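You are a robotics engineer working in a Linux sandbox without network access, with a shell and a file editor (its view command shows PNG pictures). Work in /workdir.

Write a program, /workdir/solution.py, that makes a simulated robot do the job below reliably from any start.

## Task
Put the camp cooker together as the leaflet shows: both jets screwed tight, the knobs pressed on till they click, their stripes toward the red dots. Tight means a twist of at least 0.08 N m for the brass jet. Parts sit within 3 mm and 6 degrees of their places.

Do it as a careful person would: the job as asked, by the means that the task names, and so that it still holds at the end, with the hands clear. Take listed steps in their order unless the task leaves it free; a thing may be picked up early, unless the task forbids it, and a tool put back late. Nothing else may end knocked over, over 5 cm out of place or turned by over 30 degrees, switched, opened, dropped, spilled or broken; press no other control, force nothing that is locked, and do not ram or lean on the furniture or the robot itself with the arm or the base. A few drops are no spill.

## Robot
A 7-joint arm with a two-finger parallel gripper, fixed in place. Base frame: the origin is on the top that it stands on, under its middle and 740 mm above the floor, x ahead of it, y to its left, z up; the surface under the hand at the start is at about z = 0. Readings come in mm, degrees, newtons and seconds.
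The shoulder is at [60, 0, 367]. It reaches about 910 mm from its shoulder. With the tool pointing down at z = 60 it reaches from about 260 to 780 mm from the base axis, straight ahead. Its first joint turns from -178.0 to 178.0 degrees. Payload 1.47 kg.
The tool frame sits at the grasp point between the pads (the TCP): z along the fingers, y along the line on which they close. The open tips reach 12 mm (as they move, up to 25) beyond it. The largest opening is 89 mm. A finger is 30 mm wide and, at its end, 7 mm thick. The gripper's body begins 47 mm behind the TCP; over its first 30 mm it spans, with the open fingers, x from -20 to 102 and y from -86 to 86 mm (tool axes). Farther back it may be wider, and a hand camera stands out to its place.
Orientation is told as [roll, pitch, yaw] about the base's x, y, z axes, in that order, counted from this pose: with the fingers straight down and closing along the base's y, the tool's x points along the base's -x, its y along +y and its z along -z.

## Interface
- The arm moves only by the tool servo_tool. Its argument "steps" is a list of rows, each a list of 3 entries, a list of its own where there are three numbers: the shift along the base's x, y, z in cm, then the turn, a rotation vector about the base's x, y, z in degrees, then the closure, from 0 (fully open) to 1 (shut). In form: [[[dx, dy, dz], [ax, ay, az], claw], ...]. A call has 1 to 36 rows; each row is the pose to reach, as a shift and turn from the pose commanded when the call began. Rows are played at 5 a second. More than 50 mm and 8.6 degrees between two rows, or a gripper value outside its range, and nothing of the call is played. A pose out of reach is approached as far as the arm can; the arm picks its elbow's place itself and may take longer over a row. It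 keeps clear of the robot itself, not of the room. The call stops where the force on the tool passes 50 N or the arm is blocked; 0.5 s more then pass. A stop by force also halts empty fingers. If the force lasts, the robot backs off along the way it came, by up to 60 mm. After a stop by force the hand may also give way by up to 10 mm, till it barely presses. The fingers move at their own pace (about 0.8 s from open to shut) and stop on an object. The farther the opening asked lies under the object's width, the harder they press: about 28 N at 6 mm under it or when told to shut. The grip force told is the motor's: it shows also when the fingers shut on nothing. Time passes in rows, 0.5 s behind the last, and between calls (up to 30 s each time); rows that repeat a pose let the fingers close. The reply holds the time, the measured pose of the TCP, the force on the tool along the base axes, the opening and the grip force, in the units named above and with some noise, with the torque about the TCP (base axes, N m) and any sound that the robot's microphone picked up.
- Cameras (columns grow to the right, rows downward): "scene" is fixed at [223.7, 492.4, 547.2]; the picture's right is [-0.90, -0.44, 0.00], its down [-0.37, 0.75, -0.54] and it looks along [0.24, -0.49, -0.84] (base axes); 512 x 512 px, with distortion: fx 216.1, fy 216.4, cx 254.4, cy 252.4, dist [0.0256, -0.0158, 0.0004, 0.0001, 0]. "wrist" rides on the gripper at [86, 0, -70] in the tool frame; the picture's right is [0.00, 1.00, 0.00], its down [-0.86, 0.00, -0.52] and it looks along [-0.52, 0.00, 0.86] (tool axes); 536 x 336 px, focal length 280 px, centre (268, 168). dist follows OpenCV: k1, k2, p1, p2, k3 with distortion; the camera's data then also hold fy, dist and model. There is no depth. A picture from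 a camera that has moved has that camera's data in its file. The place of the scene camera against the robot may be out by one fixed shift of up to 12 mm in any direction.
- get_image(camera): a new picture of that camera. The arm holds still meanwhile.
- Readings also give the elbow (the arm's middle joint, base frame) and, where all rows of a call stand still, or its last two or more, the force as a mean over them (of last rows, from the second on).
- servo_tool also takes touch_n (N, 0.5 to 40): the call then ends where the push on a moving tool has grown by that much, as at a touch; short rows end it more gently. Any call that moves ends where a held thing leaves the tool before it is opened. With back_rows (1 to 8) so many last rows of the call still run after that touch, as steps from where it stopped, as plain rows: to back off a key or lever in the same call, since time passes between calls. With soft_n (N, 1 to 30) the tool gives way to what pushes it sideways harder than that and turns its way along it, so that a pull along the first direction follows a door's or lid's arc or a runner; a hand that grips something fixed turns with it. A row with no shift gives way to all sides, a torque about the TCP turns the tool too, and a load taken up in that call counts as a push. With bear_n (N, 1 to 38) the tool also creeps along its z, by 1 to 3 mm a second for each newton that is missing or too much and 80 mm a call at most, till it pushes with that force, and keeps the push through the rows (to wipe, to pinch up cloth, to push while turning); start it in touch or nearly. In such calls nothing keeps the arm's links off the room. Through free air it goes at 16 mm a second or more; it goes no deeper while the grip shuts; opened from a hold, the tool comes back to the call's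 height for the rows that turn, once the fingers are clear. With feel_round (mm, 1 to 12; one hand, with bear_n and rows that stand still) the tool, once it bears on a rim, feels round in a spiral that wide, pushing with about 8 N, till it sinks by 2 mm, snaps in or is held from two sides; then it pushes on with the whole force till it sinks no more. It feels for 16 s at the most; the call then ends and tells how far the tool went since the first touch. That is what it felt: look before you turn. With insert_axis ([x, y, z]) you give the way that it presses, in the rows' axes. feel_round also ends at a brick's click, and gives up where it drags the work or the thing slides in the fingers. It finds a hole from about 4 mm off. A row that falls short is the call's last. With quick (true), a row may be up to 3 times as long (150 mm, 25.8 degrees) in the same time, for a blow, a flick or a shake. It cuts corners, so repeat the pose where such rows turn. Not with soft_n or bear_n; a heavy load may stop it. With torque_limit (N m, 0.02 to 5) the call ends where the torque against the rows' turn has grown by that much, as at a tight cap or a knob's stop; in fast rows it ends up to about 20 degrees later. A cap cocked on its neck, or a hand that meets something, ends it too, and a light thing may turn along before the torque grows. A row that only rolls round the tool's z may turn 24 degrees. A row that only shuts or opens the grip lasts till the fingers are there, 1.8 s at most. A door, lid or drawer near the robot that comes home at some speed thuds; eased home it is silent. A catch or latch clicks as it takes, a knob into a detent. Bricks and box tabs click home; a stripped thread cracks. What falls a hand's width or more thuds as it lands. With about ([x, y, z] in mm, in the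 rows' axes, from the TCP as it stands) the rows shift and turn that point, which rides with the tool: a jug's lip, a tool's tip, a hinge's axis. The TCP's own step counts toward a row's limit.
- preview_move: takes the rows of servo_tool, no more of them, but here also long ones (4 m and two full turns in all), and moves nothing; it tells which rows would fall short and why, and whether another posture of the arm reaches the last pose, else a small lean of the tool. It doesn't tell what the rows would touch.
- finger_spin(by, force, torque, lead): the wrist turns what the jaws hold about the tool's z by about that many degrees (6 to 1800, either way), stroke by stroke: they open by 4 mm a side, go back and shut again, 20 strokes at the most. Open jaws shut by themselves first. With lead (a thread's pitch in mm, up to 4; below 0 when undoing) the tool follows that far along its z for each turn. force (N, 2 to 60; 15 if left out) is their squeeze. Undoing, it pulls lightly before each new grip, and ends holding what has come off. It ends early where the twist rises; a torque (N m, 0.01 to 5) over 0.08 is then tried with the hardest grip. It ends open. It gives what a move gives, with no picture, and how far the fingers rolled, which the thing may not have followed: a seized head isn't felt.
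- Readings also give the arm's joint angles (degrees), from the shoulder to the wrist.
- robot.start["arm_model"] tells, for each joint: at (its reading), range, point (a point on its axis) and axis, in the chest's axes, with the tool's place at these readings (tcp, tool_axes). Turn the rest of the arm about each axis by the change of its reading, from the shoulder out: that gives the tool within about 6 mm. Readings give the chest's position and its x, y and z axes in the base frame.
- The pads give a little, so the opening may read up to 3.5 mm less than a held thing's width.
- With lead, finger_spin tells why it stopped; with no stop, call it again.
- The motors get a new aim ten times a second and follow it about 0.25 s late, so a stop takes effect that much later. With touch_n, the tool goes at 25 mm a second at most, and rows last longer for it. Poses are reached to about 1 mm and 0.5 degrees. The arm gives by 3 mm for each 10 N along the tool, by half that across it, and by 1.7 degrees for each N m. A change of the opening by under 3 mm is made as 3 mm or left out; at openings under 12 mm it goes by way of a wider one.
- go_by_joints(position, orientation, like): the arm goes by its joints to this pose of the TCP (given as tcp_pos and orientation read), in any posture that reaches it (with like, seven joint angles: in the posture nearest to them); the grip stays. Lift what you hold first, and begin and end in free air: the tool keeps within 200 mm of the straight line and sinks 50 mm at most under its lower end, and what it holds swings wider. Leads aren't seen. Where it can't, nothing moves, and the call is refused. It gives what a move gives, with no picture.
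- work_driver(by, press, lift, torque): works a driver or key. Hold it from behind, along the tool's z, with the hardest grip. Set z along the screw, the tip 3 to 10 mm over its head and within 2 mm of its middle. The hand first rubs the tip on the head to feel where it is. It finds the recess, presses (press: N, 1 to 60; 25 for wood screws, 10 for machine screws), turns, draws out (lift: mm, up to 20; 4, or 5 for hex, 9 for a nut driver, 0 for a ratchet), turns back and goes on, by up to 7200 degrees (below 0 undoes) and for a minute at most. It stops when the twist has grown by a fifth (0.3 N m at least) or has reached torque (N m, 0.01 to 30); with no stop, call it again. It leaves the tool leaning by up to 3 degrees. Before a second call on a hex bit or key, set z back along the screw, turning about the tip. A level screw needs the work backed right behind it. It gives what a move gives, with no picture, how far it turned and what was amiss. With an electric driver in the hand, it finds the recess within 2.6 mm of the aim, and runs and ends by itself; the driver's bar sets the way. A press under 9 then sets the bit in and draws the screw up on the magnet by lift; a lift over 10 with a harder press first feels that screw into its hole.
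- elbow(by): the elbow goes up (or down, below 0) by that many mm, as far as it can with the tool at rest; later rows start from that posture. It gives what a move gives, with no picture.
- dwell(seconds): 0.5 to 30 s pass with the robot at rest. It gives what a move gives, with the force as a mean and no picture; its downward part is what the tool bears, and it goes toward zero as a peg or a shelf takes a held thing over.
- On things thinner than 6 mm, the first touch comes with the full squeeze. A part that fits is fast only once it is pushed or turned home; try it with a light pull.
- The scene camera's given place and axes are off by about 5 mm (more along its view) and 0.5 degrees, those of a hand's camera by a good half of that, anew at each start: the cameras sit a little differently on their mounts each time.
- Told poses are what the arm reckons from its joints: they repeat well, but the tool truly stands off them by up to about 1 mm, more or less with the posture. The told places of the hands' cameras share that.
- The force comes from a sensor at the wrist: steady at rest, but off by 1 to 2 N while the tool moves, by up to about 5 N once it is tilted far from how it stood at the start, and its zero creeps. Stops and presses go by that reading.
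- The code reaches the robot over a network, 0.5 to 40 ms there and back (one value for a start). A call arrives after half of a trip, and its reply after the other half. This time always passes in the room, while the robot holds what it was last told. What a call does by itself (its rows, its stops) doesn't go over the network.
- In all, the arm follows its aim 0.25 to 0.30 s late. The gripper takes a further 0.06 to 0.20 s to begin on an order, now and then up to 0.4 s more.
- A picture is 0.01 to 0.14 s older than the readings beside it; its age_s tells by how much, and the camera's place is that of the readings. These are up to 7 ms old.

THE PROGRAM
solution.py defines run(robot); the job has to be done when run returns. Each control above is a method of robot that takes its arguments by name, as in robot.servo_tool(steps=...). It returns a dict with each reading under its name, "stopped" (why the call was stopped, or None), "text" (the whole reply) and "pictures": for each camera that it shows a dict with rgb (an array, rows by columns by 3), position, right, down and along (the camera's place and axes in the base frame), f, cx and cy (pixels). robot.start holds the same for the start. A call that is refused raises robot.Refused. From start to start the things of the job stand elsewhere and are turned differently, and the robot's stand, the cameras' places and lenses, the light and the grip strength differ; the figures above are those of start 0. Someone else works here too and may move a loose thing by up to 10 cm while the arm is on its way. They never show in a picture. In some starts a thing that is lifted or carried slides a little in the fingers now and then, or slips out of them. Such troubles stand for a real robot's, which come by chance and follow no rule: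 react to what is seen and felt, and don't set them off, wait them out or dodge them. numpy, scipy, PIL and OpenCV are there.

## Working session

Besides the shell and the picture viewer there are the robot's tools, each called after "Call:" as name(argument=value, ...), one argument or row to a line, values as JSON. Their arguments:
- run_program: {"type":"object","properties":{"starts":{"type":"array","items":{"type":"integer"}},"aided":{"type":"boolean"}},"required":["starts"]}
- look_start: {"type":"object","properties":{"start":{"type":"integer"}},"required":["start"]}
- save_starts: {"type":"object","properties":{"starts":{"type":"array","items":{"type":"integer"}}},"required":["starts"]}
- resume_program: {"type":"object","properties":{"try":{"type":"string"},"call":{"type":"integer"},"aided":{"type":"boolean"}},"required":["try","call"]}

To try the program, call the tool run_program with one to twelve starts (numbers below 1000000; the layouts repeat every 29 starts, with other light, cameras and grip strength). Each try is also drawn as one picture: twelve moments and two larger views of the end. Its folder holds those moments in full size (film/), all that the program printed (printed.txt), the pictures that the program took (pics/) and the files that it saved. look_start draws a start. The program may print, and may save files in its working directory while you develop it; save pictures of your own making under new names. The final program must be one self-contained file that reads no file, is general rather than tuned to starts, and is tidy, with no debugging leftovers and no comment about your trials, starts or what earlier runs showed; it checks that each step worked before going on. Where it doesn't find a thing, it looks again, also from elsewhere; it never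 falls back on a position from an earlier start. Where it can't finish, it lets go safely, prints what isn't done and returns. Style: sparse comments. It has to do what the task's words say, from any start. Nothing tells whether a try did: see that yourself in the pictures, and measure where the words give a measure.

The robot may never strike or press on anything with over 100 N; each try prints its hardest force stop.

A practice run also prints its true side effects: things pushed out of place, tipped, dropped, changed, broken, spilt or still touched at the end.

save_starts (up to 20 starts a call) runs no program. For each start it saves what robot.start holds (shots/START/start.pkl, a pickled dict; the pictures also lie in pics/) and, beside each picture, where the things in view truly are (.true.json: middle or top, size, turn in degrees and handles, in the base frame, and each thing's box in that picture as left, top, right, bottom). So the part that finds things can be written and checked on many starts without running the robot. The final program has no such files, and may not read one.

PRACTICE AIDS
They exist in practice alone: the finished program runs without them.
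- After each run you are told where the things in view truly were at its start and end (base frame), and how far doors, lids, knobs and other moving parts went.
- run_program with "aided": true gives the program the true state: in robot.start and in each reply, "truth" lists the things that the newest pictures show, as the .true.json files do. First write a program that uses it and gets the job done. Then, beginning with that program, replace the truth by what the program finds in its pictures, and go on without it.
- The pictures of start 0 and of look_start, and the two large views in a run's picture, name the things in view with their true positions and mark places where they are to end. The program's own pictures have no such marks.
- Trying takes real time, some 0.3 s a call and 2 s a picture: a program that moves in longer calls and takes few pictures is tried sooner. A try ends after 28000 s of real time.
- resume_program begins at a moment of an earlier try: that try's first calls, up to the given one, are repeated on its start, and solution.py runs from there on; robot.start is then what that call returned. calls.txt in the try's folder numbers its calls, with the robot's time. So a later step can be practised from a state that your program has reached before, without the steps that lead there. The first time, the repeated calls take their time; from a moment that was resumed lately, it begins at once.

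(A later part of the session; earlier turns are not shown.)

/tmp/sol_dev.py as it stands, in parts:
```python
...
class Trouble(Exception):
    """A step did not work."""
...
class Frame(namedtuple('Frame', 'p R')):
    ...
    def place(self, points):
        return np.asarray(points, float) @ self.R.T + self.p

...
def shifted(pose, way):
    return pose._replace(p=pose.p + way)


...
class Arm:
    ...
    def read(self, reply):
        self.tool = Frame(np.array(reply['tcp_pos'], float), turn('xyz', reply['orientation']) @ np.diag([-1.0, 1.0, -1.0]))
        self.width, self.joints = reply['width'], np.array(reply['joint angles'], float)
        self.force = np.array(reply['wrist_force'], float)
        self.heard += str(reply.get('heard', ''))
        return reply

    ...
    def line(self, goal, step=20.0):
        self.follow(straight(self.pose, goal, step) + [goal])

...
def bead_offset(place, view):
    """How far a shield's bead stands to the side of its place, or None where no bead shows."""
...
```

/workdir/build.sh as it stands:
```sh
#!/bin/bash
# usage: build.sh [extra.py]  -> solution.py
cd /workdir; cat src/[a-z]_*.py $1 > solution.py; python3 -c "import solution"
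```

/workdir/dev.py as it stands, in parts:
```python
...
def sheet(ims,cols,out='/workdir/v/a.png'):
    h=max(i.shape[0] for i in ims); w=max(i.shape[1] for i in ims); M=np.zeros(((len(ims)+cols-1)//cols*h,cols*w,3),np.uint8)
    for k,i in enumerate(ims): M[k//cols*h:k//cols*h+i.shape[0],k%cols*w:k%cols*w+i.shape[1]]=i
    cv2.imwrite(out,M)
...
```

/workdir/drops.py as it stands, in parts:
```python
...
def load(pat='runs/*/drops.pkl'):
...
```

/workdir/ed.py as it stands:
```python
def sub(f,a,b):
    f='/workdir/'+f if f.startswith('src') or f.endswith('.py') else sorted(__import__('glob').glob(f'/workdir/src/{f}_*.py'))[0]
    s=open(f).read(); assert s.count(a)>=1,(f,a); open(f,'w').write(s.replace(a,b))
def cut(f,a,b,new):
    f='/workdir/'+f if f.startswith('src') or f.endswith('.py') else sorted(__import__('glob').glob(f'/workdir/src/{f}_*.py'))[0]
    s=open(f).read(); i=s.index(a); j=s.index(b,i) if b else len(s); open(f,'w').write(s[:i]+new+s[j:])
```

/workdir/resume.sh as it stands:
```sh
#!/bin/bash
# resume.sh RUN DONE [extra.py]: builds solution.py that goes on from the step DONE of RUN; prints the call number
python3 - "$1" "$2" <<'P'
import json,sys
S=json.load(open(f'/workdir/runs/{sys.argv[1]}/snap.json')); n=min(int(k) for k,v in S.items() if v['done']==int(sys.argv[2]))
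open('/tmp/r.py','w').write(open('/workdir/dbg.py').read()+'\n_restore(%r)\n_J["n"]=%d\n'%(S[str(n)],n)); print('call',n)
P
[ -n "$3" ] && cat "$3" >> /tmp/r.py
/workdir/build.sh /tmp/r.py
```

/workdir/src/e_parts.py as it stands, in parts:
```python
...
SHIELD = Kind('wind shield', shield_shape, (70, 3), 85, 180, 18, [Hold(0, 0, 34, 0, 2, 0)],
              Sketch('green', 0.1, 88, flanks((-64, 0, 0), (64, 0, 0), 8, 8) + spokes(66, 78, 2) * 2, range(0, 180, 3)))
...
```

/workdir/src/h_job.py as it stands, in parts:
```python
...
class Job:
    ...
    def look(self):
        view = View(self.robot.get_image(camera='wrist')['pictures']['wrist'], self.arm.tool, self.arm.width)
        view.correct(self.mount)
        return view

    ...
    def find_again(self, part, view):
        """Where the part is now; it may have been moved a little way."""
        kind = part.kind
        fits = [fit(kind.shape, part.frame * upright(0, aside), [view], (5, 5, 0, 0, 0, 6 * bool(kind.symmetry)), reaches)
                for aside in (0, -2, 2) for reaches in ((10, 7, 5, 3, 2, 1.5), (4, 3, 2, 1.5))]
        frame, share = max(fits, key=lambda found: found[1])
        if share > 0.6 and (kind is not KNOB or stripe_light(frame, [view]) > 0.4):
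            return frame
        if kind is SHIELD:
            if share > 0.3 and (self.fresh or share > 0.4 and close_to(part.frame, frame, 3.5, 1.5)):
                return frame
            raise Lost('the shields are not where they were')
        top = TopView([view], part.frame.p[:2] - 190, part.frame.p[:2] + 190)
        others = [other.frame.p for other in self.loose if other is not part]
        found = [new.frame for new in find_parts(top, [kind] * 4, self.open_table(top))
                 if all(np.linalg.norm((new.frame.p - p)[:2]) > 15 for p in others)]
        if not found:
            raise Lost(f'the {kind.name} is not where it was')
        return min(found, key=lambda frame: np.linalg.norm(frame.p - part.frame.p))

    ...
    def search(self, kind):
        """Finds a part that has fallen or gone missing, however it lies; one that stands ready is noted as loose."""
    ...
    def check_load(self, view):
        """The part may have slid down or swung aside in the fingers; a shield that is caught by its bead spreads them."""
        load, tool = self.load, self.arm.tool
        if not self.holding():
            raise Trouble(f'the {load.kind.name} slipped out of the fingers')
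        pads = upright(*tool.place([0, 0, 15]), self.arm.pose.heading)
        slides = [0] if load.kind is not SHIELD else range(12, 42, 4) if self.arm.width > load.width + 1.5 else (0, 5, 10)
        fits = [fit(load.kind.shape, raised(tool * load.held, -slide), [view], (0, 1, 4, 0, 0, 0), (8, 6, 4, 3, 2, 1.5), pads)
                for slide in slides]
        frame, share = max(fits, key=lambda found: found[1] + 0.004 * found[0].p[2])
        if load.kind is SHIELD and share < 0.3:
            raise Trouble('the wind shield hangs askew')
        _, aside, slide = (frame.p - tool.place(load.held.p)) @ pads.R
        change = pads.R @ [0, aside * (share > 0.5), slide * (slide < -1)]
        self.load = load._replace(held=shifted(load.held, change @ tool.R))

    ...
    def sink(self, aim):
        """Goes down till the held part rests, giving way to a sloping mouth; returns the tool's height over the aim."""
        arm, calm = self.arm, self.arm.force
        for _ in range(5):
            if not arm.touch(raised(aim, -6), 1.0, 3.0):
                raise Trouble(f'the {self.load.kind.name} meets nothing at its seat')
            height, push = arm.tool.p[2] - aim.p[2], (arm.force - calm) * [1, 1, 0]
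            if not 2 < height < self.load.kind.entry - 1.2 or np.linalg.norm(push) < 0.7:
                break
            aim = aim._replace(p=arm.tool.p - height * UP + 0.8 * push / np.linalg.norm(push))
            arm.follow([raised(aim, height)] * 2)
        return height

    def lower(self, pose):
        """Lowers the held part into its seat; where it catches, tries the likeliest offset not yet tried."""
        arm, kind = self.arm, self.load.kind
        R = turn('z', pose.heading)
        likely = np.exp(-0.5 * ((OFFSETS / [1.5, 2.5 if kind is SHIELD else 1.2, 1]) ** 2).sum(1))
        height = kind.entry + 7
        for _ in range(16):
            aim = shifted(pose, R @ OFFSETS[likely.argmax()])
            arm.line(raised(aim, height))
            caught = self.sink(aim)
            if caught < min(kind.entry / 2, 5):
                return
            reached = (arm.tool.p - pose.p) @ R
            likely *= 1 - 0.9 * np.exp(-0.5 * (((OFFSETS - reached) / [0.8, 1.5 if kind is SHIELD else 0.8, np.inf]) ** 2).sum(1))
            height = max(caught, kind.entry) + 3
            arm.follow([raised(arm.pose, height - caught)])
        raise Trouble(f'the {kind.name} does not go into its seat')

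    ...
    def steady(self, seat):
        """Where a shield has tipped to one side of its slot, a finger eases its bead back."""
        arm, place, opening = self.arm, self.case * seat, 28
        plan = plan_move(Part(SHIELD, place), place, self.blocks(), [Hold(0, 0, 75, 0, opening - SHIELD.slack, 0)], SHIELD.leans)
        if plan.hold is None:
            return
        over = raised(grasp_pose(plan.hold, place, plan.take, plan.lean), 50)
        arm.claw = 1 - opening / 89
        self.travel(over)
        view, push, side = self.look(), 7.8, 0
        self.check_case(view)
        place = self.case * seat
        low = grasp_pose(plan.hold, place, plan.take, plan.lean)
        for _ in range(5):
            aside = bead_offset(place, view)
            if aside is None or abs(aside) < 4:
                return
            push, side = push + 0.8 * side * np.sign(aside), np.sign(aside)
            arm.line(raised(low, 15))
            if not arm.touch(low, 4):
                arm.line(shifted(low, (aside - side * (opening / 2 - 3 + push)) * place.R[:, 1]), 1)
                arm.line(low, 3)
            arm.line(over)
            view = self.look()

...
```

```bash
cd /workdir && cut -c1-130 runs/058_start40/log.txt
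```

```text
[355 #0 0s] WIND SHIELD [290.1 426.5] cost 4 lean 0  r484 b61 t31 r405 b53 t-52
[360 #1 764s]     again [-1.1 -1.8 -0. ] -0.1
[368 #2 778s]     grip [-0.3 -0.  -0. ] [ 0.   0.  -0.1] 0.89
[374 #2 786s] LEANS slid 8 2.0
[375 #2 788s]     width 2.0
[377 #3 793s]     check_load [ 0.  -0.1  0.6] [-0. -0.  0.] 0.39
[377 #3 793s]     check_load [ 0.  -0.2 -4.3] [-0.  0.  0.] 0.44
[377 #3 793s]     check_load [ 0.  -0.3 -0.7] [-0.  0.  0.] 0.25
[377 #3 793s] LEANS check [0. 0. 0.] 2.0
[377 #3 793s]     check_case [ 0.5 -0.   0.3] [0. 0. 0.] 0.53
[379 #3 799s]     touch [-0.3  0.2 11.9] [-0.1  0.3 -0.2] w 2.0
[382 #3 805s]     touch [ 0.8  0.5 11.3] [ 0.  -0.3  1.5] w 2.0
[385 #3 811s]     touch [-0.3 -0.5 12. ] [ 0.  -0.1  1.1] w 2.0
[388 #3 817s]     touch [-0.1  0.  11.8] [-0.1  0.   1.5] w 2.0
[391 #3 824s]     touch [-0.3  0.1  9.6] [-1.  -0.3  0.9] w 2.0
[393 #3 826s]     touch [-0.2 -0.1  7.5] [-0.5  0.8 -0.7] w 2.0
[397 #4 830s]       bead -6.0 [(array([-1.1, -2.5, 42. ]), 5)]
[397 #4 830s] WIND SHIELD [418.5 432. ] cost 8 lean 0  r561 b50 t43 r409 b36 t54
[399 #5 833s]     again [-0.2  1.6 -0. ] -0.3
[407 #6 847s]     grip [ 0.3  0.2 -0. ] [-0.  -0.  -0.2] 0.89
[413 #6 854s] LEANS slid 16 5.2
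[414 #6 856s]     width 5.2
[416 #7 861s]     check_load [-0.   0.4  4.4] [ 0. -0.  0.] 0.82
[416 #7 861s]     check_load [-0.   0.3  0.5] [ 0. -0.  0.] 0.82
[416 #7 861s]     check_load [-0.   0.3 -3.5] [0. 0. 0.] 0.82
[416 #7 861s]     check_load [ 0.   0.3 -7.4] [0. 0. 0.] 0.86
[416 #7 861s]     check_load [ 0.   0.2 -3.2] [0. 0. 0.] 0.42
[416 #7 861s]     check_load [ 0.   0.2 -7. ] [0. 0. 0.] 0.42
[416 #7 861s]     check_load [-0.   0.1  4.4] [ 0. -0.  0.] 0.34
[416 #7 861s]     check_load [-0.   0.1  0.5] [-0. -0.  0.] 0.32
[416 #7 861s] LEANS check [-0.   0.4 16.6] 5.2
[416 #7 861s]     check_case [ 0.  -0.7  0.7] [-0.  -0.  -0.1] 0.51
[418 #7 868s]     touch [0.2 0.2 5.9] [-0.4  0.6  1. ] w 5.2
[422 #8 872s]       bead 2.0 [(array([-0.1,  1.7, 43.4]), 2)]
[422 #8 872s] WIND SHIELD [334.3 427.9] cost 11 lean 0  r508 b57 t35 r343 b15 t75
[424 #9 877s]     again [0.4 1.4 0. ] -0.4
[432 #10 891s]     grip [-0.3  0.2 -0. ] [-0.   0.   0.3] 0.89
[438 #10 900s] LEANS slid 25 5.6
[439 #10 900s]     width 5.6
[442 #11 908s]     check_load [-0.   0.  -0.9] [0. 0. 0.] 0.30
[442 #11 908s]     check_load [ 0.  -0.2 11.7] [-0. -0.  0.] 0.82
[442 #11 908s]     check_load [ 0.  -0.1  7.7] [-0. -0.  0.] 0.82
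[442 #11 908s]     check_load [ 0.  -0.1  3.8] [-0. -0.  0.] 0.82
[442 #11 908s]     check_load [-0.  -0.1 -0.2] [-0.  0.  0.] 0.82
[442 #11 908s]     check_load [-0.  -0.1 -4.1] [-0.  0.  0.] 0.83
[442 #11 908s]     check_load [-0.  -0.1 -8.1] [-0.  0.  0.] 0.83
[442 #11 908s]     check_load [ -0.   -0.1 -12. ] [0. 0. 0.] 0.83
[442 #11 908s] LEANS check [ 0.  -0.1 27.9] 5.6
[442 #11 908s]     check_case [-0.   0.3  0.3] [-0.  0.  0.] 0.53
[444 #11 916s]     touch [ 0.3 -0.2  3.1] [-0.1 -0.2  1.5] w 5.6
[448 #12 920s]       bead 5.5 [(array([ 0. ,  3.2, 42. ]), 5)]
[448 #12 920s] WIND SHIELD [375.8 430.1] cost 0 lean 0  r533 b53 t38 r247 b1 t0
[453 #13 928s]     again [0.1 0.9 0. ] -0.5
[461 #14 942s]     grip [-0.3  0.1 -0. ] [-0.  -0.   0.1] 0.89
[467 #14 951s] LEANS slid 35 5.6
[468 #14 952s]     width 5.6
[471 #15 961s]     check_load [-0.   0.7  0. ] [ 0. -0.  0.] 0.20
[471 #15 961s]     check_load [-0.  -0.6  1.9] [-0. -0.  0.] 0.42
[471 #15 961s]     check_load [-0.  -0.1  5.4] [-0. -0.  0.] 0.52
[471 #15 961s]     check_load [-0.   0.5 11.9] [ 0. -0.  0.] 0.96
[471 #15 961s]     check_load [-0.   0.6  8. ] [ 0. -0.  0.] 0.96
[471 #15 961s]     check_load [-0.   0.6  4.1] [ 0. -0.  0.] 0.96
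[471 #15 961s]     check_load [-0.   0.6  0.2] [0. 0. 0.] 0.96
[471 #15 961s]     check_load [-0.   0.8  0.4] [-0.  0.  0.] 0.66
[471 #15 961s] LEANS check [-0.   0.5 35.9] 5.6
[471 #15 961s]     check_case [0.  0.  0.1] [-0.  0.  0.] 0.58
[473 #15 966s]     touch [-0.  -0.1 19.2] [-0.2 -0.1  0.2] w 5.6
[476 #15 969s]     touch [ 0.1  0.1 22.6] [-0.6  0.1  1.3] w 5.6
[479 #15 977s]     touch [0.5 0.1 4.4] [-0.7  0.2  1. ] w 5.6
[483 #16 980s]       bead 5.0 [(array([ 1. ,  2.2, 41.8]), 5)]
[489 #17 987s]     check_case [ 0.2 -0.2  0.1] [ 0.   0.  -0.1] 0.69
[489 #17 987s]       bead -5.0 [(array([-0.8, -2.7, 41.8]), 5)]
[495 #18 997s]       bead 4.5 [(array([-0.8,  2.3, 41.8]), 5)]
[501 #19 1006s]       bead -5.5 [(array([-0.8, -2.7, 41.8]), 5)]
[507 #20 1014s]       bead -1.0 [(array([-0.8,  0.3, 42.8]), 0)]
[511 #21 1021s]     check_case [-0.2 -0.   0.5] [-0.   0.   0.1] 0.68
[511 #21 1021s]       bead 2.0 [(array([-0.4,  1. , 43.1]), 2)]
[513 #22 1024s]     check_case [ 0.  -0.5  0.2] [-0.  0. -0.] 0.65
[513 #22 1024s]       bead 5.5 [(array([-0. ,  3.4, 41.9]), 5)]
[519 #23 1033s]       bead -6.5 [(array([-0.1, -2.6, 41.9]), 5)]
[525 #24 1042s]       bead 1.5 [(array([-0. ,  2.4, 42.9]), 1)]
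[527 #25 1048s]     check_case [ 0.3  0.1 -0.1] [-0.  0.  0.] 0.59
[527 #25 1048s]       bead 5.0 [(array([ 1. ,  2.3, 41.6]), 5)]
[533 #26 1058s]       bead -1.5 [(array([ 0.9, -1.7, 42.6]), 2)]
```

```bash
cd /workdir && ./py <<'E'
import dev,pickle,numpy as np,cv2,json,glob,re,os
fs=sorted(glob.glob('runs/058_start40/pics/*wrist.png'),key=lambda f:int(os.path.basename(f).split('_')[0]))
ims=[cv2.resize(cv2.imread(fs[k])[:,188:348],None,fx=2,fy=2,interpolation=cv2.INTER_CUBIC) for k in (1,2,6,10)]
dev.sheet(ims,4)
E
```

```text
(no output)
```

View /workdir/v/a.png

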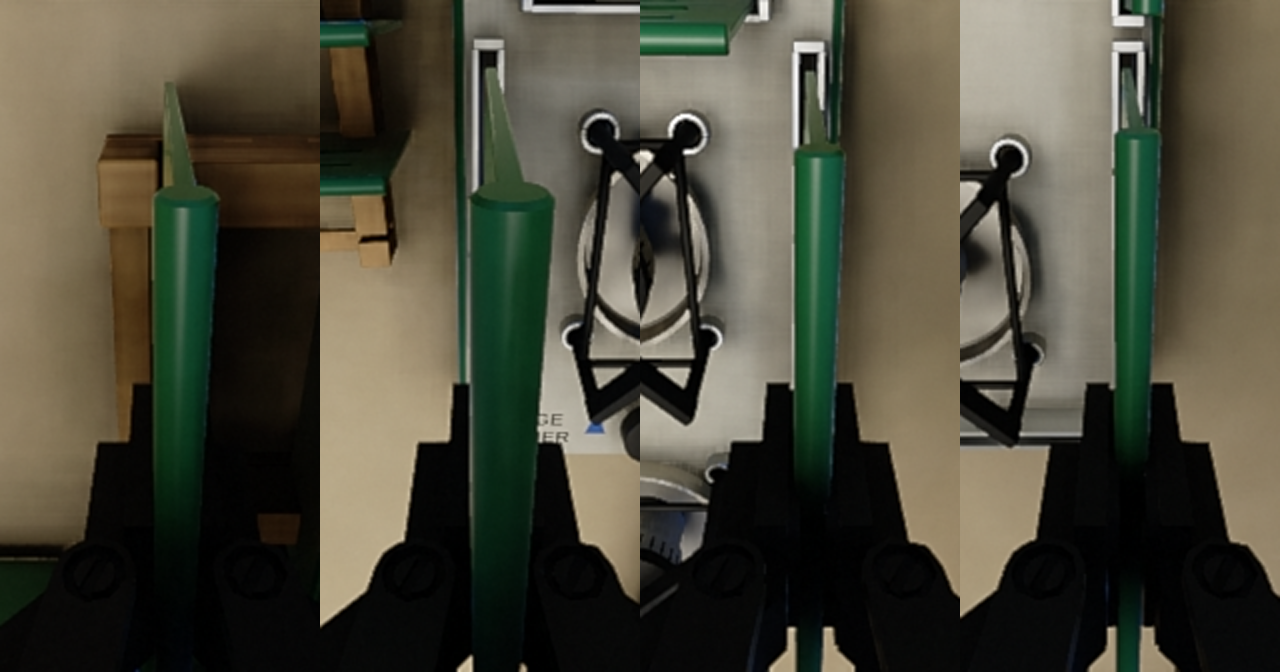

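```bash
cd /workdir && ./py <<'E'
import dev,pickle,numpy as np,cv2,json,glob,re,os
items=[]
for run in sorted(glob.glob('runs/049*')+glob.glob('runs/055*')+glob.glob('runs/05[0-4]*')):
    fs=sorted(glob.glob(run+'/pics/*wrist.png'),key=lambda f:int(os.path.basename(f).split('_')[0]))
    off=0 if os.path.basename(fs[0]).startswith('000') else 1
    sh=False; L=open(run+'/log.txt').read().split('\n')
    for i,l in enumerate(L):
        if 'cost' in l and 'lean' in l: sh='WIND' in l
        if sh and 'check_load' in l:
            k=int(l.split('#')[1].split()[0])-off; touches=[]
            for m in L[i+2:]:
                if 'touch' not in m: break
                touches.append(re.search(r'touch \[(.*?)\]',m).group(1).split()[2])
            items.append((float(l.split()[-1]),run[5:],fs[k],l.split('check_load')[1][:18],touches))
items.sort()
for it in items[:14]: print(it[0],it[1],it[3],it[4])
print(len(items),[(it[1],it[0],it[3],it[4]) for it in items[14:] if len(it[4])>2])
ims=[]
for it in items[:10]:
    im=cv2.resize(cv2.imread(it[2])[:250,218:318],None,fx=1.2,fy=1.2); cv2.putText(im,'%.2f'%it[0],(2,12),0,.45,(0,0,255)); ims.append(im)
dev.sheet(ims,10)
E
```

```text
0.17 055_start42  [ 0.  -0.4  0.5]  ['41.1', '41.7', '41.6', '42.3', '43.2', '42.4', '41.7', '41.9', '41.7', '42.', '43.8', '42.7', '43.2', '42.2', '42.2', '43.6']
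0.33 055_start36  [-0.1 -0.  -0.6]  ['6.4']
0.39 049_start29  [ 0.   0.2 -3.4]  ['6.5']
0.43 054_start33  [-0.1  0.1 -1.1]  ['5.4']
0.5 055_start32  [-0.  -0.  -0.1]  ['7.9']
0.56 049_start34  [-0.   0.1 -0.8]  ['5.7']
0.56 049_start40  [ 0.  0. -2.] [ 0 ['5.8']
0.56 055_start35  [ 0.  -0.1 -2.8]  ['6.2']
0.56 055_start36  [ 0.   0.4 -1.4]  ['6.8']
0.57 049_start29  [-0.3 -0.2 -2.4]  ['6.4']
0.61 049_start40  [-0.   0.1 -0.2]  ['5.8']
0.61 049_start41  [-0.   0.2 -0.5]  ['5.6']
0.61 052_start40  [-0.   0.2  0.3]  ['5.8', '-0.5', '3.6']
0.61 053_start40  [-0.   0.3 -0. ]  ['6.1']
70 [('050_start40', 0.67, ' [-0.   0.  -1.1] ', ['5.6', '0.5', '-0.', '2.8']), ('051_start40', 0.67, ' [ 0.   0.3 -0.2] ', ['5.7', '-0.4', '-0.2', '3.5']), ('050_start40', 0.72, ' [-0.   0.3  1.8] ', ['4.5', '0.2', '-0.4', '3.']), ('050_start40', 0.72, ' [-0.  -0.1 -1.6] ', ['5.9', '0.1', '-0.3', '3.2']), ('052_start40', 0.72, ' [ 0.   0.  -1.1] ', ['5.9', '0.2', '2.8']), ('052_start40', 0.72, ' [-0.   0.2 -0.6] ', ['5.9', '-0.4', '3.3']), ('051_start40', 0.78, ' [-0.   0.1  1.2] ', ['6.2', '-0.6', '0.3', '4.5']), ('051_start40', 0.78, ' [-0.   0.1  0.8] ', ['6.', '-0.5', '0.', '3.3']), ('052_start40', 0.78, ' [-0.   0.1  0.5] ', ['5.8', '0.', '2.9']), ('050_start40', 0.83, ' [0.  0.1 2.6] [ 0', ['3.1', '0.3', '-0.1', '2.9']), ('055_start32', 0.88, ' [-0.   0.3 -1.4] ', ['20.3', '21.7', '20.7', '6.1']), ('049_start29', 0.89, ' [-0.   0.5 -0. ] ', ['21.5', '23.4', '21.7', '22.9', '23.8', '23.9', '24.4', '14.7', '24.', '23.5', '23.6', '23.6', '23.7', '23.8', '23.7', '22.9']), ('055_start36', 0.89, ' [-0.  -0.1  1.2] ', ['19.4', '21.', '20.', '5.2'])]
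```

View /workdir/v/a.png

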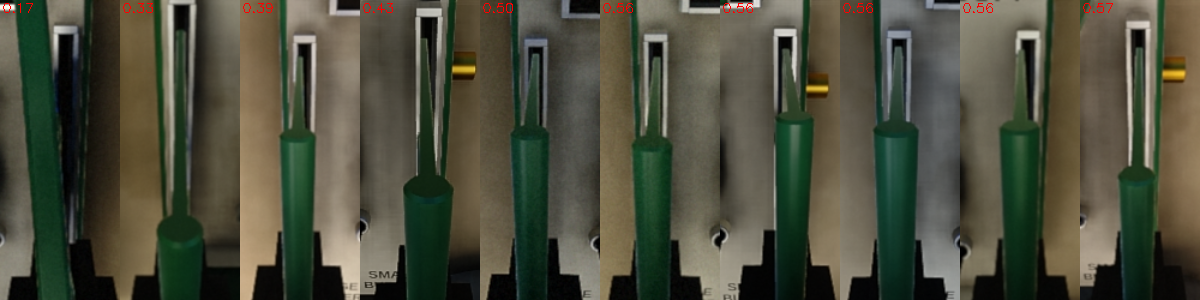

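```bash
cd /workdir && ./py <<'E'
from ed import *
sub('h',"""        slides = [0] if load.kind is not SHIELD else range(12, 42, 4) if self.arm.width > load.width + 1.5 else (0, 5, 10)
""","""        by_bead = load.kind is SHIELD and self.arm.width > load.width + 1.5
""")
sub('h',"                for slide in slides]","                for slide in (range(12, 42, 4) if by_bead else [0])]")
sub('h',"""        frame, share = max(fits, key=lambda found: found[1] + 0.004 * found[0].p[2])
        if load.kind is SHIELD and share < 0.3:""","""        frame, share = max(fits, key=lambda found: found[1])
        if by_bead and share < 0.45:""")
sub('h',"if caught < min(kind.entry / 2, 5):","if caught < min(kind.entry / 2, 5 + kind.sag):")
sub('h',"view, push, side = self.look(), 7.8, 0","view, beyond, side = self.look(), 1.4, 0")
sub('h',"""        for _ in range(5):
            aside = bead_offset(place, view)""","""        for _ in range(6):
            aside = bead_offset(place, view)""")
sub('h',"push, side = push + 0.8 * side * np.sign(aside), np.sign(aside)","beyond, side = beyond + 0.8 * side * np.sign(aside), np.sign(aside)")
sub('h',"arm.line(shifted(low, (aside - side * (opening / 2 - 3 + push)) * place.R[:, 1]), 1)","arm.line(shifted(low, -side * (opening / 2 - 3 + beyond) * place.R[:, 1]), 1)")
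E
cat >> drill2.py <<'E'
_ASKEW = set()
_cl3 = Job.check_load
def _cl4(job, view):
    if len(job.done) in _ASKEW: _ASKEW.remove(len(job.done)); raise Trouble('drill askew')
    _cl3(job, view)
Job.check_load = _cl4
E
(cat drill2.py verdict.py; echo "_SLIDE.update({12:8,13:25}); _ASKEW.update({13,15}); _J['lines']=30") > /tmp/y.py; ./resume.sh 049_start40 12 /tmp/y.py
```

```text
call 355
```

Call:
resume_program(
  try="049_start40",
  call=355,
  aided=true,
)

```text
start 40: the program ran to its end; ended at 1209 s after 235 calls; force stops 0; side effects: none; picture: runs/059_start40/film.png
truly, at the start (base frame, mm): cooker case middle [298.0, 158.0, 39.0], turned -89.0 degrees; drip dish middle [132.0, 657.0, 7.0], turned 61.0 degrees; large burner ring middle [61.0, -251.0, 17.0], turned 175.0 degrees; large burner cap middle [176.0, -350.0, 8.0], turned 95.0 degrees; pan support middle [175.0, 496.0, 31.0], turned 124.0 degrees; drip dish middle [291.0, -162.0, 7.0], turned -63.0 degrees; small burner ring middle [561.0, -155.0, 17.0], turned 88.0 degrees; small burner cap middle [175.0, -200.0, 8.0], turned -39.0 degrees; pan support middle [436.0, -340.0, 31.0], turned 57.0 degrees; wind shield middle [291.0, 426.0, 49.0], turned -87.0 degrees; wind shield middle [333.0, 428.0, 49.0], turned -87.0 degrees; wind shield middle [375.0, 430.0, 49.0], turned -87.0 degrees; wind shield middle [417.0, 432.0, 49.0], turned -87.0 degrees; brass jet middle [476.0, -128.0, 7.0], turned 133.0 degrees; gas knob middle [479.0, 116.0, 13.0], turned -47.0 degrees; brass jet middle [443.0, 16.0, 7.0], turned 93.0 degrees
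truly, at the end (base frame, mm): cooker case middle [297.0, 159.0, 39.0], turned -89.0 degrees; drip dish middle [309.0, 246.0, 62.0], turned -10.0 degrees; large burner ring middle [309.0, 246.0, 74.0], turned -55.0 degrees; large burner cap middle [309.0, 247.0, 93.0], turned -155.0 degrees; pan support middle [311.0, 85.0, 86.0], turned 91.0 degrees; drip dish middle [311.0, 86.0, 62.0], turned -12.0 degrees; small burner ring middle [310.0, 86.0, 74.0], turned 75.0 degrees; small burner cap middle [310.0, 86.0, 93.0], turned 44.0 degrees; pan support middle [308.0, 246.0, 86.0], turned 91.0 degrees; wind shield middle [304.0, 326.0, 98.0], turned -179.0 degrees; wind shield middle [392.0, 91.0, 98.0], turned -89.0 degrees; wind shield middle [308.0, 6.0, 98.0], turned -179.0 degrees; wind shield middle [389.0, 242.0, 98.0], turned -89.0 degrees; gas knob middle [216.0, 84.0, 70.0], turned -89.0 degrees; gas knob middle [214.0, 244.0, 70.0], turned -89.0 degrees; cooker leaflet middle [624.0, 133.0, 133.0], turned -89.0 degrees
tilts [0, 0, 0, 2]
VERDICT all right
[374 #2 786s] LEANS slid 8 2.0
[377 #3 793s] LEANS check [0. 0. 0.] 2.0
[401 #6 830s] LEANS slid 25 5.6
[404 #7 836s] TROUBLE drill askew
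[427 #11 878s] SEEK wind shield 2.09 [ 92.5 422.5   1.4] tilt 88 [(array([ 93., 422.,   2.]), 89)]
[427 #11 878s] EDGES 1 -5
[450 #11 934s] LEANS
[467 #15 959s] SEEK wind shield 1.71 [261.  -16.   41.3] tilt 22 [(array([261., -16.,  40.]), 23)]
[467 #15 959s] LEANS take [197.1 -40.8   2.2]
[489 #17 1008s] LEANS check [-0.  -0.1 -0. ] 2.0
[511 #21 1050s] LEANS check [0.  0.1 0. ] 2.0
[532 #25 1093s] TROUBLE drill askew
[550 #29 1130s] SEEK wind shield 2.13 [ 434.7 -107.8   41.1] tilt 0 [(array([ 435., -108.,   43.]), 0)]
[563 #32 1165s] LEANS check [-0. -0.  0.] 2.0
END 1209.2 todo []
```

```bash
cd /workdir; cp -r src src_bak2; (cat dbg.py verdict.py; echo "_J['lines']=12")>/tmp/x.py; ./build.sh /tmp/x.py
```

```text
(no output)
```

Call:
run_program(
  starts=[43,44,45,46,47,48],
  aided=true,
)

```text
start 43: the program ran to its end; ended at 1163 s after 654 calls; force stops 0; side effects: none; picture: runs/060_start43/film.png
truly, at the start (base frame, mm): cooker case middle [301.0, 33.0, 39.0], turned -95.0 degrees; drip dish middle [325.0, 458.0, 7.0], turned 42.0 degrees; large burner ring middle [355.0, -385.0, 17.0], turned -101.0 degrees; large burner cap middle [228.0, -435.0, 8.0], turned 36.0 degrees; pan support middle [188.0, 458.0, 31.0], turned -9.0 degrees; drip dish middle [452.0, -246.0, 7.0], turned 1.0 degrees; small burner ring middle [566.0, -371.0, 17.0], turned 1.0 degrees; small burner cap middle [263.0, -351.0, 8.0], turned -82.0 degrees; pan support middle [467.0, -376.0, 31.0], turned -89.0 degrees; wind shield middle [333.0, 310.0, 49.0], turned -90.0 degrees; wind shield middle [375.0, 310.0, 49.0], turned -90.0 degrees; wind shield middle [417.0, 310.0, 49.0], turned -90.0 degrees; wind shield middle [459.0, 310.0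, 49.0], turned -90.0 degrees; gas knob middle [497.0, -44.0, 13.0], turned -50.0 degrees; cooker leaflet middle [657.0, -31.0, 133.0], turned -97.0 degrees
truly, at the end (base frame, mm): cooker case middle [301.0, 33.0, 39.0], turned -95.0 degrees; drip dish middle [306.0, -41.0, 62.0], turned -34.0 degrees; large burner ring middle [320.0, 119.0, 74.0], turned -26.0 degrees; large burner cap middle [320.0, 120.0, 93.0], turned 131.0 degrees; pan support middle [320.0, 119.0, 86.0], turned -95.0 degrees; drip dish middle [320.0, 119.0, 62.0], turned 47.0 degrees; small burner ring middle [307.0, -40.0, 74.0], turned 37.0 degrees; small burner cap middle [307.0, -40.0, 93.0], turned -27.0 degrees; pan support middle [307.0, -40.0, 86.0], turned -95.0 degrees; wind shield middle [324.0, 200.0, 98.0], turned 175.0 degrees; wind shield middle [402.0, 108.0, 98.0], turned -95.0 degrees; wind shield middle [388.0, -44.0, 98.0], turned 85.0 degrees; wind shield middle [296.0, -119.0, 98.0], turned 175.0 degrees; gas knob middle [226.0, 127.0, 70.0], turned -95.0 degrees; gas knob middle [213.0, -33.0, 70.0], turned -95.0 degrees; cooker leaflet middle [657.0, -31.0, 133.0], turned -97.0 degrees
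tilts [2, 0, 0, 0]
VERDICT all right
[32 #10 34s] TROUBLE the cooker was not found
[65 #20 65s] TROUBLE the cooker was not found
[98 #30 100s] TROUBLE the cooker was not found
[131 #40 137s] TROUBLE the cooker was not found
[164 #50 172s] TROUBLE the cooker was not found
[197 #60 202s] TROUBLE the cooker was not found
[246 #74 264s] SURVEY 16 of 16 [305.2  39.8   0. ] -94.7 [ 1.7 -1.6 -0.6  0.1  0.   0.2 -0.  -0.  -0.2] [558. 
[493 #115 869s] GAS KNOB [497.8 -44.2] cost 16 lean 0 detour r440 b-5 t-76 r389 b-40 t-30
END 1162.8 todo []

start 44: the program ran to its end; ended at 1005 s after 493 calls; force stops 0; side effects: none; picture: runs/060_start44/film.png
truly, at the start (base frame, mm): cooker case middle [267.0, -3.0, 39.0], turned -94.0 degrees; drip dish middle [135.0, 457.0, 7.0], turned -9.0 degrees; large burner ring middle [339.0, -389.0, 17.0], turned 84.0 degrees; large burner cap middle [209.0, -401.0, 8.0], turned 179.0 degrees; pan support middle [137.0, 262.0, 31.0], turned -17.0 degrees; drip dish middle [370.0, -291.0, 7.0], turned -81.0 degrees; small burner ring middle [83.0, -467.0, 17.0], turned 169.0 degrees; small burner cap middle [228.0, -290.0, 8.0], turned 23.0 degrees; pan support middle [458.0, -413.0, 31.0], turned -96.0 degrees; wind shield middle [291.0, 283.0, 49.0], turned -98.0 degrees; wind shield middle [332.0, 277.0, 49.0], turned -98.0 degrees; wind shield middle [374.0, 271.0, 49.0], turned -98.0 degrees; wind shield middle [415.0, 266.0, 49.0], turned -98.0 degrees; brass jet middle [195.0, -225.0, 7.0], turned -41.0 degrees; gas knob middle [10.0, -226.0, 13.0], turned -66.0 degrees; brass jet middle [108.0, -245.0, 7.0], turned 6.0 degrees
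truly, at the end (base frame, mm): cooker case middle [266.0, -3.0, 39.0], turned -94.0 degrees; drip dish middle [273.0, -77.0, 62.0], turned -113.0 degrees; large burner ring middle [284.0, 83.0, 74.0], turned 150.0 degrees; large burner cap middle [283.0, 83.0, 93.0], turned -95.0 degrees; pan support middle [283.0, 84.0, 86.0], turned -93.0 degrees; drip dish middle [284.0, 83.0, 62.0], turned -26.0 degrees; small burner ring middle [274.0, -77.0, 74.0], turned -125.0 degrees; small burner cap middle [274.0, -77.0, 93.0], turned 60.0 degrees; pan support middle [273.0, -77.0, 86.0], turned -94.0 degrees; wind shield middle [357.0, -79.0, 98.0], turned 86.0 degrees; wind shield middle [264.0, -155.0, 98.0], turned 176.0 degrees; wind shield middle [365.0, 74.0, 98.0], turned -94.0 degrees; wind shield middle [285.0, 163.0, 98.0], turned 176.0 degrees; gas knob middle [180.0, -71.0, 70.0], turned -94.0 degrees; gas knob middle [190.0, 89.0, 70.0], turned -94.0 degrees; cooker leaflet middle [610.0, -50.0, 133.0], turned -86.0 degrees
tilts [1, 1, 0, 0]
VERDICT 10 gas knob [160.    0.3   0. ] tilt 0 yaw -0
[52 #14 66s] SURVEY 16 of 16 [269.9   3.2   0. ] -93.6 [-0.2 -0.7  1.4 -0.3 -0.2 -0.2  0.   0.   0.1] [514. -5
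[305 #55 673s] GAS KNOB [  10.1 -226.3] cost 22 lean 0 detour r231 b-102 t2 r390 b-88 t-30
END 1005.1 todo []

start 45: the program ran to its end; ended at 473 s after 463 calls; force stops 0; side effects: none; picture: runs/060_start45/film.png
truly, at the start (base frame, mm): cooker case middle [282.0, 58.0, 39.0], turned -91.0 degrees; drip dish middle [236.0, 507.0, 7.0], turned -90.0 degrees; large burner ring middle [247.0, -275.0, 17.0], turned -121.0 degrees; large burner cap middle [135.0, -291.0, 8.0], turned -18.0 degrees; pan support middle [135.0, 381.0, 31.0], turned 58.0 degrees; drip dish middle [421.0, -254.0, 7.0], turned -84.0 degrees; small burner ring middle [499.0, -111.0, 17.0], turned 76.0 degrees; small burner cap middle [238.0, -193.0, 8.0], turned -176.0 degrees; pan support middle [515.0, -391.0, 31.0], turned 21.0 degrees; wind shield middle [360.0, 366.0, 49.0], turned -101.0 degrees; wind shield middle [401.0, 357.0, 49.0], turned -101.0 degrees; wind shield middle [443.0, 349.0, 49.0], turned -101.0 degrees; wind shield middle [484.0, 341.0, 49.0], turned -101.0 degrees; gas knob middle [349.0, -394.0, 13.0], turned -85.0 degrees; brass jet middle [515.0, -262.0, 7.0], turned -62.0 degrees; gas knob middle [518.0, -23.0, 13.0], turned 165.0 degrees
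truly, at the end (base frame, mm): cooker case middle [282.0, 58.0, 39.0], turned -91.0 degrees; drip dish middle [236.0, 507.0, 7.0], turned -90.0 degrees; large burner ring middle [247.0, -275.0, 17.0], turned -121.0 degrees; large burner cap middle [135.0, -291.0, 8.0], turned -18.0 degrees; pan support middle [135.0, 381.0, 31.0], turned 58.0 degrees; drip dish middle [421.0, -254.0, 7.0], turned -84.0 degrees; small burner ring middle [499.0, -111.0, 17.0], turned 76.0 degrees; small burner cap middle [238.0, -193.0, 8.0], turned -176.0 degrees; pan support middle [515.0, -391.0, 31.0], turned 21.0 degrees; wind shield middle [360.0, 366.0, 49.0], turned -101.0 degrees; wind shield middle [401.0, 357.0, 49.0], turned -101.0 degrees; wind shield middle [443.0, 349.0, 49.0], turned -101.0 degrees; wind shield middle [484.0, 341.0, 49.0], turned -101.0 degrees; gas knob middle [349.0, -394.0, 13.0], turned -85.0 degrees; brass jet middle [515.0, -262.0, 7.0], turned -62.0 degrees; gas knob middle [518.0, -23.0, 13.0], turned 165.0 degrees
Not done: brass jet, brass jet, drip dish, drip dish, large burner ring, small burner ring, large burner cap, small burner cap, pan support, pan support, gas knob, gas knob, wind shield, wind shield, wind shield, wind shield (the cooker was not found)
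Traceback (most recent call last):
  File "solution.py", line 1897, in run
    try: _run(_R(robot))
         ~~~~^^^^^^^^^^^
  File "solution.py", line 1912, in _run
    job.arm.hop(eased(Pose(job.case.p + 330 * UP - 60 * unit(polar(job.case.p)[1]) + 90 * (2 * k - 1) * job.case.R[:, 0], polar(job.case.p)[1], -10)))
                           ^^^^^^^^^^
AttributeError: 'NoneType' object has no attribute 'p'

[32 #10 37s] TROUBLE the cooker was not found
[65 #20 67s] TROUBLE the cooker was not found
[98 #30 98s] TROUBLE the cooker was not found
[131 #40 133s] TROUBLE the cooker was not found
[164 #50 166s] TROUBLE the cooker was not found
[197 #60 201s] TROUBLE the cooker was not found
[230 #70 236s] TROUBLE the cooker was not found
[263 #80 268s] TROUBLE the cooker was not found
[296 #90 300s] TROUBLE the cooker was not found
[329 #100 331s] TROUBLE the cooker was not found
[362 #110 364s] TROUBLE the cooker was not found
[395 #120 398s] TROUBLE the cooker was not found
END 473.0 todo ['brass jet', 'brass jet', 'drip dish', 'drip dish', 'large burner ring', 'small burner ring', 'large burner cap', 'small burner cap', 'pan support', 'pan support', 'gas knob', 'gas knob', 'wind shield', 'wind shield', 'wind shield', 'wind shield']

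start 46: the program ran to its end; ended at 1367 s after 587 calls; force stops 0; side effects: none; picture: runs/060_start46/film.png
truly, at the start (base frame, mm): cooker case middle [370.0, 92.0, 39.0], turned -83.0 degrees; drip dish middle [-16.0, 459.0, 7.0], turned 116.0 degrees; large burner ring middle [280.0, -230.0, 17.0], turned 5.0 degrees; large burner cap middle [147.0, -298.0, 8.0], turned -85.0 degrees; pan support middle [159.0, 262.0, 31.0], turned 73.0 degrees; drip dish middle [410.0, -167.0, 7.0], turned -88.0 degrees; small burner ring middle [537.0, -189.0, 17.0], turned 83.0 degrees; small burner cap middle [180.0, -201.0, 8.0], turned -43.0 degrees; pan support middle [450.0, -290.0, 31.0], turned -90.0 degrees; wind shield middle [384.0, 436.0, 49.0], turned -110.0 degrees; wind shield middle [423.0, 421.0, 49.0], turned -110.0 degrees; wind shield middle [462.0, 407.0, 49.0], turned -110.0 degrees; wind shield middle [502.0, 392.0, 49.0], turned -110.0 degrees; gas knob middle [190.0, -71.0, 13.0], turned -35.0 degrees; brass jet middle [536.0, -303.0, 7.0], turned 17.0 degrees; gas knob middle [269.0, -379.0, 13.0], turned -25.0 degrees
truly, at the end (base frame, mm): cooker case middle [369.0, 92.0, 39.0], turned -83.0 degrees; drip dish middle [369.0, 180.0, 62.0], turned 45.0 degrees; large burner ring middle [370.0, 179.0, 74.0], turned 76.0 degrees; large burner cap middle [389.0, -168.0, 8.0], turned 64.0 degrees; pan support middle [159.0, 262.0, 31.0], turned 73.0 degrees; drip dish middle [391.0, 21.0, 62.0], turned -67.0 degrees; small burner ring middle [391.0, 20.0, 74.0], turned -159.0 degrees; small burner cap middle [180.0, -201.0, 8.0], turned -43.0 degrees; pan support middle [450.0, -290.0, 31.0], turned -90.0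 degrees; wind shield middle [384.0, 436.0, 49.0], turned -110.0 degrees; wind shield middle [423.0, 421.0, 49.0], turned -110.0 degrees; wind shield middle [462.0, 407.0, 49.0], turned -110.0 degrees; wind shield middle [502.0, 392.0, 49.0], turned -110.0 degrees; brass jet middle [391.0, 21.0, 76.0], turned -17.0 degrees; gas knob middle [190.0, -71.0, 13.0], turned -35.0 degrees; brass jet middle [370.0, 179.0, 76.0], turned 64.0 degrees
Not done: large burner cap, small burner cap, pan support, pan support, gas knob, gas knob, wind shield, wind shield, wind shield, wind shield 
tilts [2, 2, 2, 2]
VERDICT 6 large burner cap [346.8 -27.3 -85. ] tilt 180 yaw 0; 7 small burner cap [ 191.4 -238.8  -85. ] tilt 0 yaw 0; 8 pan support [-110.2 -197.5  -55. ] tilt 0 yaw -25; 9 pan support [315.8  16.8 -55. ] tilt 0 yaw -8; 10 gas knob [ 224.  -117.4  -57. ] tilt 0 yaw 47; 11 gas knob [  64.  -117.4  -57. ] tilt 0 yaw 47; 12 wind shield [-152.5   89.4  -48.7] tilt 2 yaw 62; 13 wind shield [-197.1   77.9  -48.7] tilt 2 yaw -28; 14 wind shield [-348.9   77.9  -48.7] tilt 2 yaw -28; 15 wind shield [-432.9  163.8  -48.7] tilt 2 yaw 62
[51 #14 65s] SURVEY 16 of 16 [372.1  98.5   0. ] -82.3 [ 0.2 -0.3  2.8 -0.1  0.1  0.  -0.   0.  -0.3] [520.  9
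[75 #17 221s] BRASS JET [ 164.2 -134.4] cost 15 lean 15 detour r167 b-52 t32 r417 b68 t0
[137 #23 433s] TROUBLE the drip dish was not gripped
[164 #31 489s] SEEK drip dish 2.12 [ 462.2 -190.7    6.8] tilt 1 [(array([ 462., -190.,    7.]), 0)]
[223 #41 582s] TROUBLE stopped in row 9: the held thing left the tool; the commanded pose is now the measured 
[253 #49 641s] SEEK large burner ring 1.99 [ 304.3 -187.8   17.4] tilt 0 [(array([ 305., -188.,   17.]), 0)]
[309 #59 734s] TROUBLE stopped in row 10: the held thing left the tool; the commanded pose is now the measured
[341 #67 794s] SEEK large burner cap 2.05 [ 340.5 -148.2    7. ] tilt 179 [(array([ 341., -148.,    8.]), 180)
[341 #67 794s] REGRIP cost inf
[341 #67 794s] DRAG
[358 #71 837s] SEEK large burner cap 1.94 [ 393.1 -178.7    7.3] tilt 180 [(array([ 393., -178.,    8.]), 180)
[358 #71 837s] REGRIP cost 51 [ 393.1 -178.7   22.7] tw -17 0 -> -62.0 0
END 1366.5 todo ['large burner cap', 'small burner cap', 'pan support', 'pan support', 'gas knob', 'gas knob', 'wind shield', 'wind shield', 'wind shield', 'wind shield']

start 47: the program ran to its end; ended at 964 s after 461 calls; force stops 0; side effects: none; picture: runs/060_start47/film.png
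truly, at the start (base frame, mm): cooker case middle [363.0, 155.0, 39.0], turned -89.0 degrees; drip dish middle [74.0, 474.0, 7.0], turned -146.0 degrees; large burner ring middle [170.0, -142.0, 17.0], turned 61.0 degrees; large burner cap middle [245.0, -230.0, 8.0], turned -75.0 degrees; pan support middle [113.0, 333.0, 31.0], turned 107.0 degrees; drip dish middle [385.0, -91.0, 7.0], turned -89.0 degrees; small burner ring middle [468.0, -315.0, 17.0], turned 18.0 degrees; small burner cap middle [356.0, -301.0, 8.0], turned 62.0 degrees; pan support middle [559.0, -194.0, 31.0], turned 88.0 degrees; wind shield middle [397.0, 444.0, 49.0], turned -70.0 degrees; wind shield middle [436.0, 458.0, 49.0], turned -70.0 degrees; wind shield middle [476.0, 473.0, 49.0], turned -70.0 degrees; wind shield middle [515.0, 487.0, 49.0], turned -70.0 degrees; gas knob middle [293.0, -108.0, 13.0], turned 141.0 degrees; gas knob middle [519.0, -108.0, 13.0], turned -77.0 degrees; cooker leaflet middle [644.0, 149.0, 133.0], turned -96.0 degrees
truly, at the end (base frame, mm): cooker case middle [363.0, 155.0, 39.0], turned -89.0 degrees; drip dish middle [376.0, 81.0, 62.0], turned 135.0 degrees; large burner ring middle [373.0, 242.0, 74.0], turned 152.0 degrees; large burner cap middle [373.0, 242.0, 93.0], turned 16.0 degrees; pan support middle [376.0, 82.0, 86.0], turned 1.0 degrees; drip dish middle [372.0, 242.0, 62.0], turned -57.0 degrees; small burner ring middle [376.0, 82.0, 74.0], turned 68.0 degrees; small burner cap middle [376.0, 82.0, 93.0], turned 123.0 degrees; pan support middle [373.0, 242.0, 86.0], turned 91.0 degrees; wind shield middle [458.0, 88.0, 98.0], turned -89.0 degrees; wind shield middle [374.0, 2.0, 98.0], turned -179.0 degrees; wind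 shield middle [454.0, 240.0, 98.0], turned -89.0 degrees; wind shield middle [367.0, 321.0, 98.0], turned -179.0 degrees; gas knob middle [282.0, 80.0, 70.0], turned -89.0 degrees; gas knob middle [279.0, 240.0, 70.0], turned -88.0 degrees; cooker leaflet middle [644.0, 149.0, 133.0], turned -96.0 degrees
tilts [0, 0, 0, 0]
VERDICT all right
[51 #14 64s] SURVEY 16 of 16 [366.  162.2   0. ] -88.9 [-1.2  0.9 -1.2  0.   0.2 -0.3  0.   0.1  0.2] [548. 16
[83 #17 222s] BRASS JET [209.9 -38.3] cost 16 lean 18 detour r153 b-14 t4 r448 b68 t0
END 964.4 todo []

start 48: the program ran to its end; ended at 305 s after 145 calls; force stops 0; side effects: none; picture: runs/060_start48/film.png
truly, at the start (base frame, mm): cooker case middle [287.0, 73.0, 39.0], turned -93.0 degrees; drip dish middle [130.0, 483.0, 7.0], turned -146.0 degrees; large burner ring middle [411.0, -468.0, 17.0], turned -173.0 degrees; large burner cap middle [193.0, -394.0, 8.0], turned 100.0 degrees; pan support middle [187.0, 347.0, 31.0], turned 174.0 degrees; drip dish middle [422.0, -206.0, 7.0], turned -81.0 degrees; small burner ring middle [475.0, -74.0, 17.0], turned 114.0 degrees; small burner cap middle [325.0, -256.0, 8.0], turned -88.0 degrees; pan support middle [557.0, -304.0, 31.0], turned -146.0 degrees; wind shield middle [377.0, 384.0, 49.0], turned -79.0 degrees; wind shield middle [419.0, 392.0, 49.0], turned -79.0 degrees; wind shield middle [460.0, 399.0, 49.0], turned -79.0 degrees; wind shield middle [501.0, 407.0, 49.0], turned -79.0 degrees; brass jet middle [247.0, -175.0, 7.0], turned -46.0 degrees; gas knob middle [313.0, -381.0, 13.0], turned -86.0 degrees; brass jet middle [143.0, -195.0, 7.0], turned -36.0 degrees
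truly, at the end (base frame, mm): cooker case middle [286.0, 74.0, 39.0], turned -93.0 degrees; drip dish middle [130.0, 483.0, 7.0], turned -146.0 degrees; large burner ring middle [411.0, -468.0, 17.0], turned -173.0 degrees; large burner cap middle [193.0, -394.0, 8.0], turned 100.0 degrees; pan support middle [187.0, 347.0, 31.0], turned 174.0 degrees; drip dish middle [422.0, -206.0, 7.0], turned -81.0 degrees; small burner ring middle [475.0, -74.0, 17.0], turned 114.0 degrees; small burner cap middle [325.0, -256.0, 8.0], turned -88.0 degrees; pan support middle [557.0, -304.0, 31.0], turned -146.0 degrees; wind shield middle [377.0, 384.0, 49.0], turned -79.0 degrees; wind shield middle [419.0, 392.0, 49.0], turned -79.0 degrees; wind shield middle [460.0, 399.0, 49.0], turned -79.0 degrees; wind shield middle [501.0, 407.0, 49.0], turned -79.0 degrees; brass jet middle [303.0, 160.0, 76.0], turned 31.0 degrees; gas knob middle [313.0, -381.0, 13.0], turned -86.0 degrees; brass jet middle [92.0, -203.0, 7.0], turned -36.0 degrees
Not done: brass jet, drip dish, drip dish, large burner ring, small burner ring, large burner cap, small burner cap, pan support, pan support, gas knob, gas knob, wind shield, wind shield, wind shield, wind shield (it found no way there; nothing moved)
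tilts [2, 2, 2, 2]
VERDICT 2 drip dish [-313.6 -190.3  -54.9] tilt 0 yaw 0; 3 drip dish [199.  137.6 -54.8] tilt 0 yaw 0; 4 large burner ring [621.3 140.4 -56.8] tilt 0 yaw 0; 5 small burner ring [ 64.4 183.5 -56.9] tilt 0 yaw 0; 6 large burner cap [558.8 -81.2 -84.8] tilt 0 yaw 0; 7 small burner cap [254.1  43.3 -84.8] tilt 0 yaw 0; 8 pan support [-180.8 -126.2  -54.9] tilt 0 yaw -3; 9 pan support [-340.8 -126.2  -54.9] tilt 0 yaw -3; 10 gas knob [539.5 132.  -56.8] tilt 0 yaw 7; 11 gas knob [379.5 132.  -56.8] tilt 0 yaw 7; 12 wind shield [-147.9   65.6  -48.6] tilt 2 yaw -76; 13 wind shield [-231.9  -20.3  -48.6] tilt 2 yaw 14; 14 wind shield [-383.7  -20.3  -48.6] tilt 2 yaw 14; 15 wind shield [-467.7   65.6  -48.6] tilt 2 yaw -76
[49 #14 62s] SURVEY 16 of 16 [290.   80.4   0. ] -93.0 [ 1.4 -1.4  5.4  0.2 -0.2 -0.4 -0.1  0.1 -0.3] [560. -1
[88 #18 236s] TROUBLE the brass jet was not gripped
[113 #22 288s] TROUBLE out of reach
END 304.6 todo ['brass jet', 'drip dish', 'drip dish', 'large burner ring', 'small burner ring', 'large burner cap', 'small burner cap', 'pan support', 'pan support', 'gas knob', 'gas knob', 'wind shield', 'wind shield', 'wind shield', 'wind shield']
```

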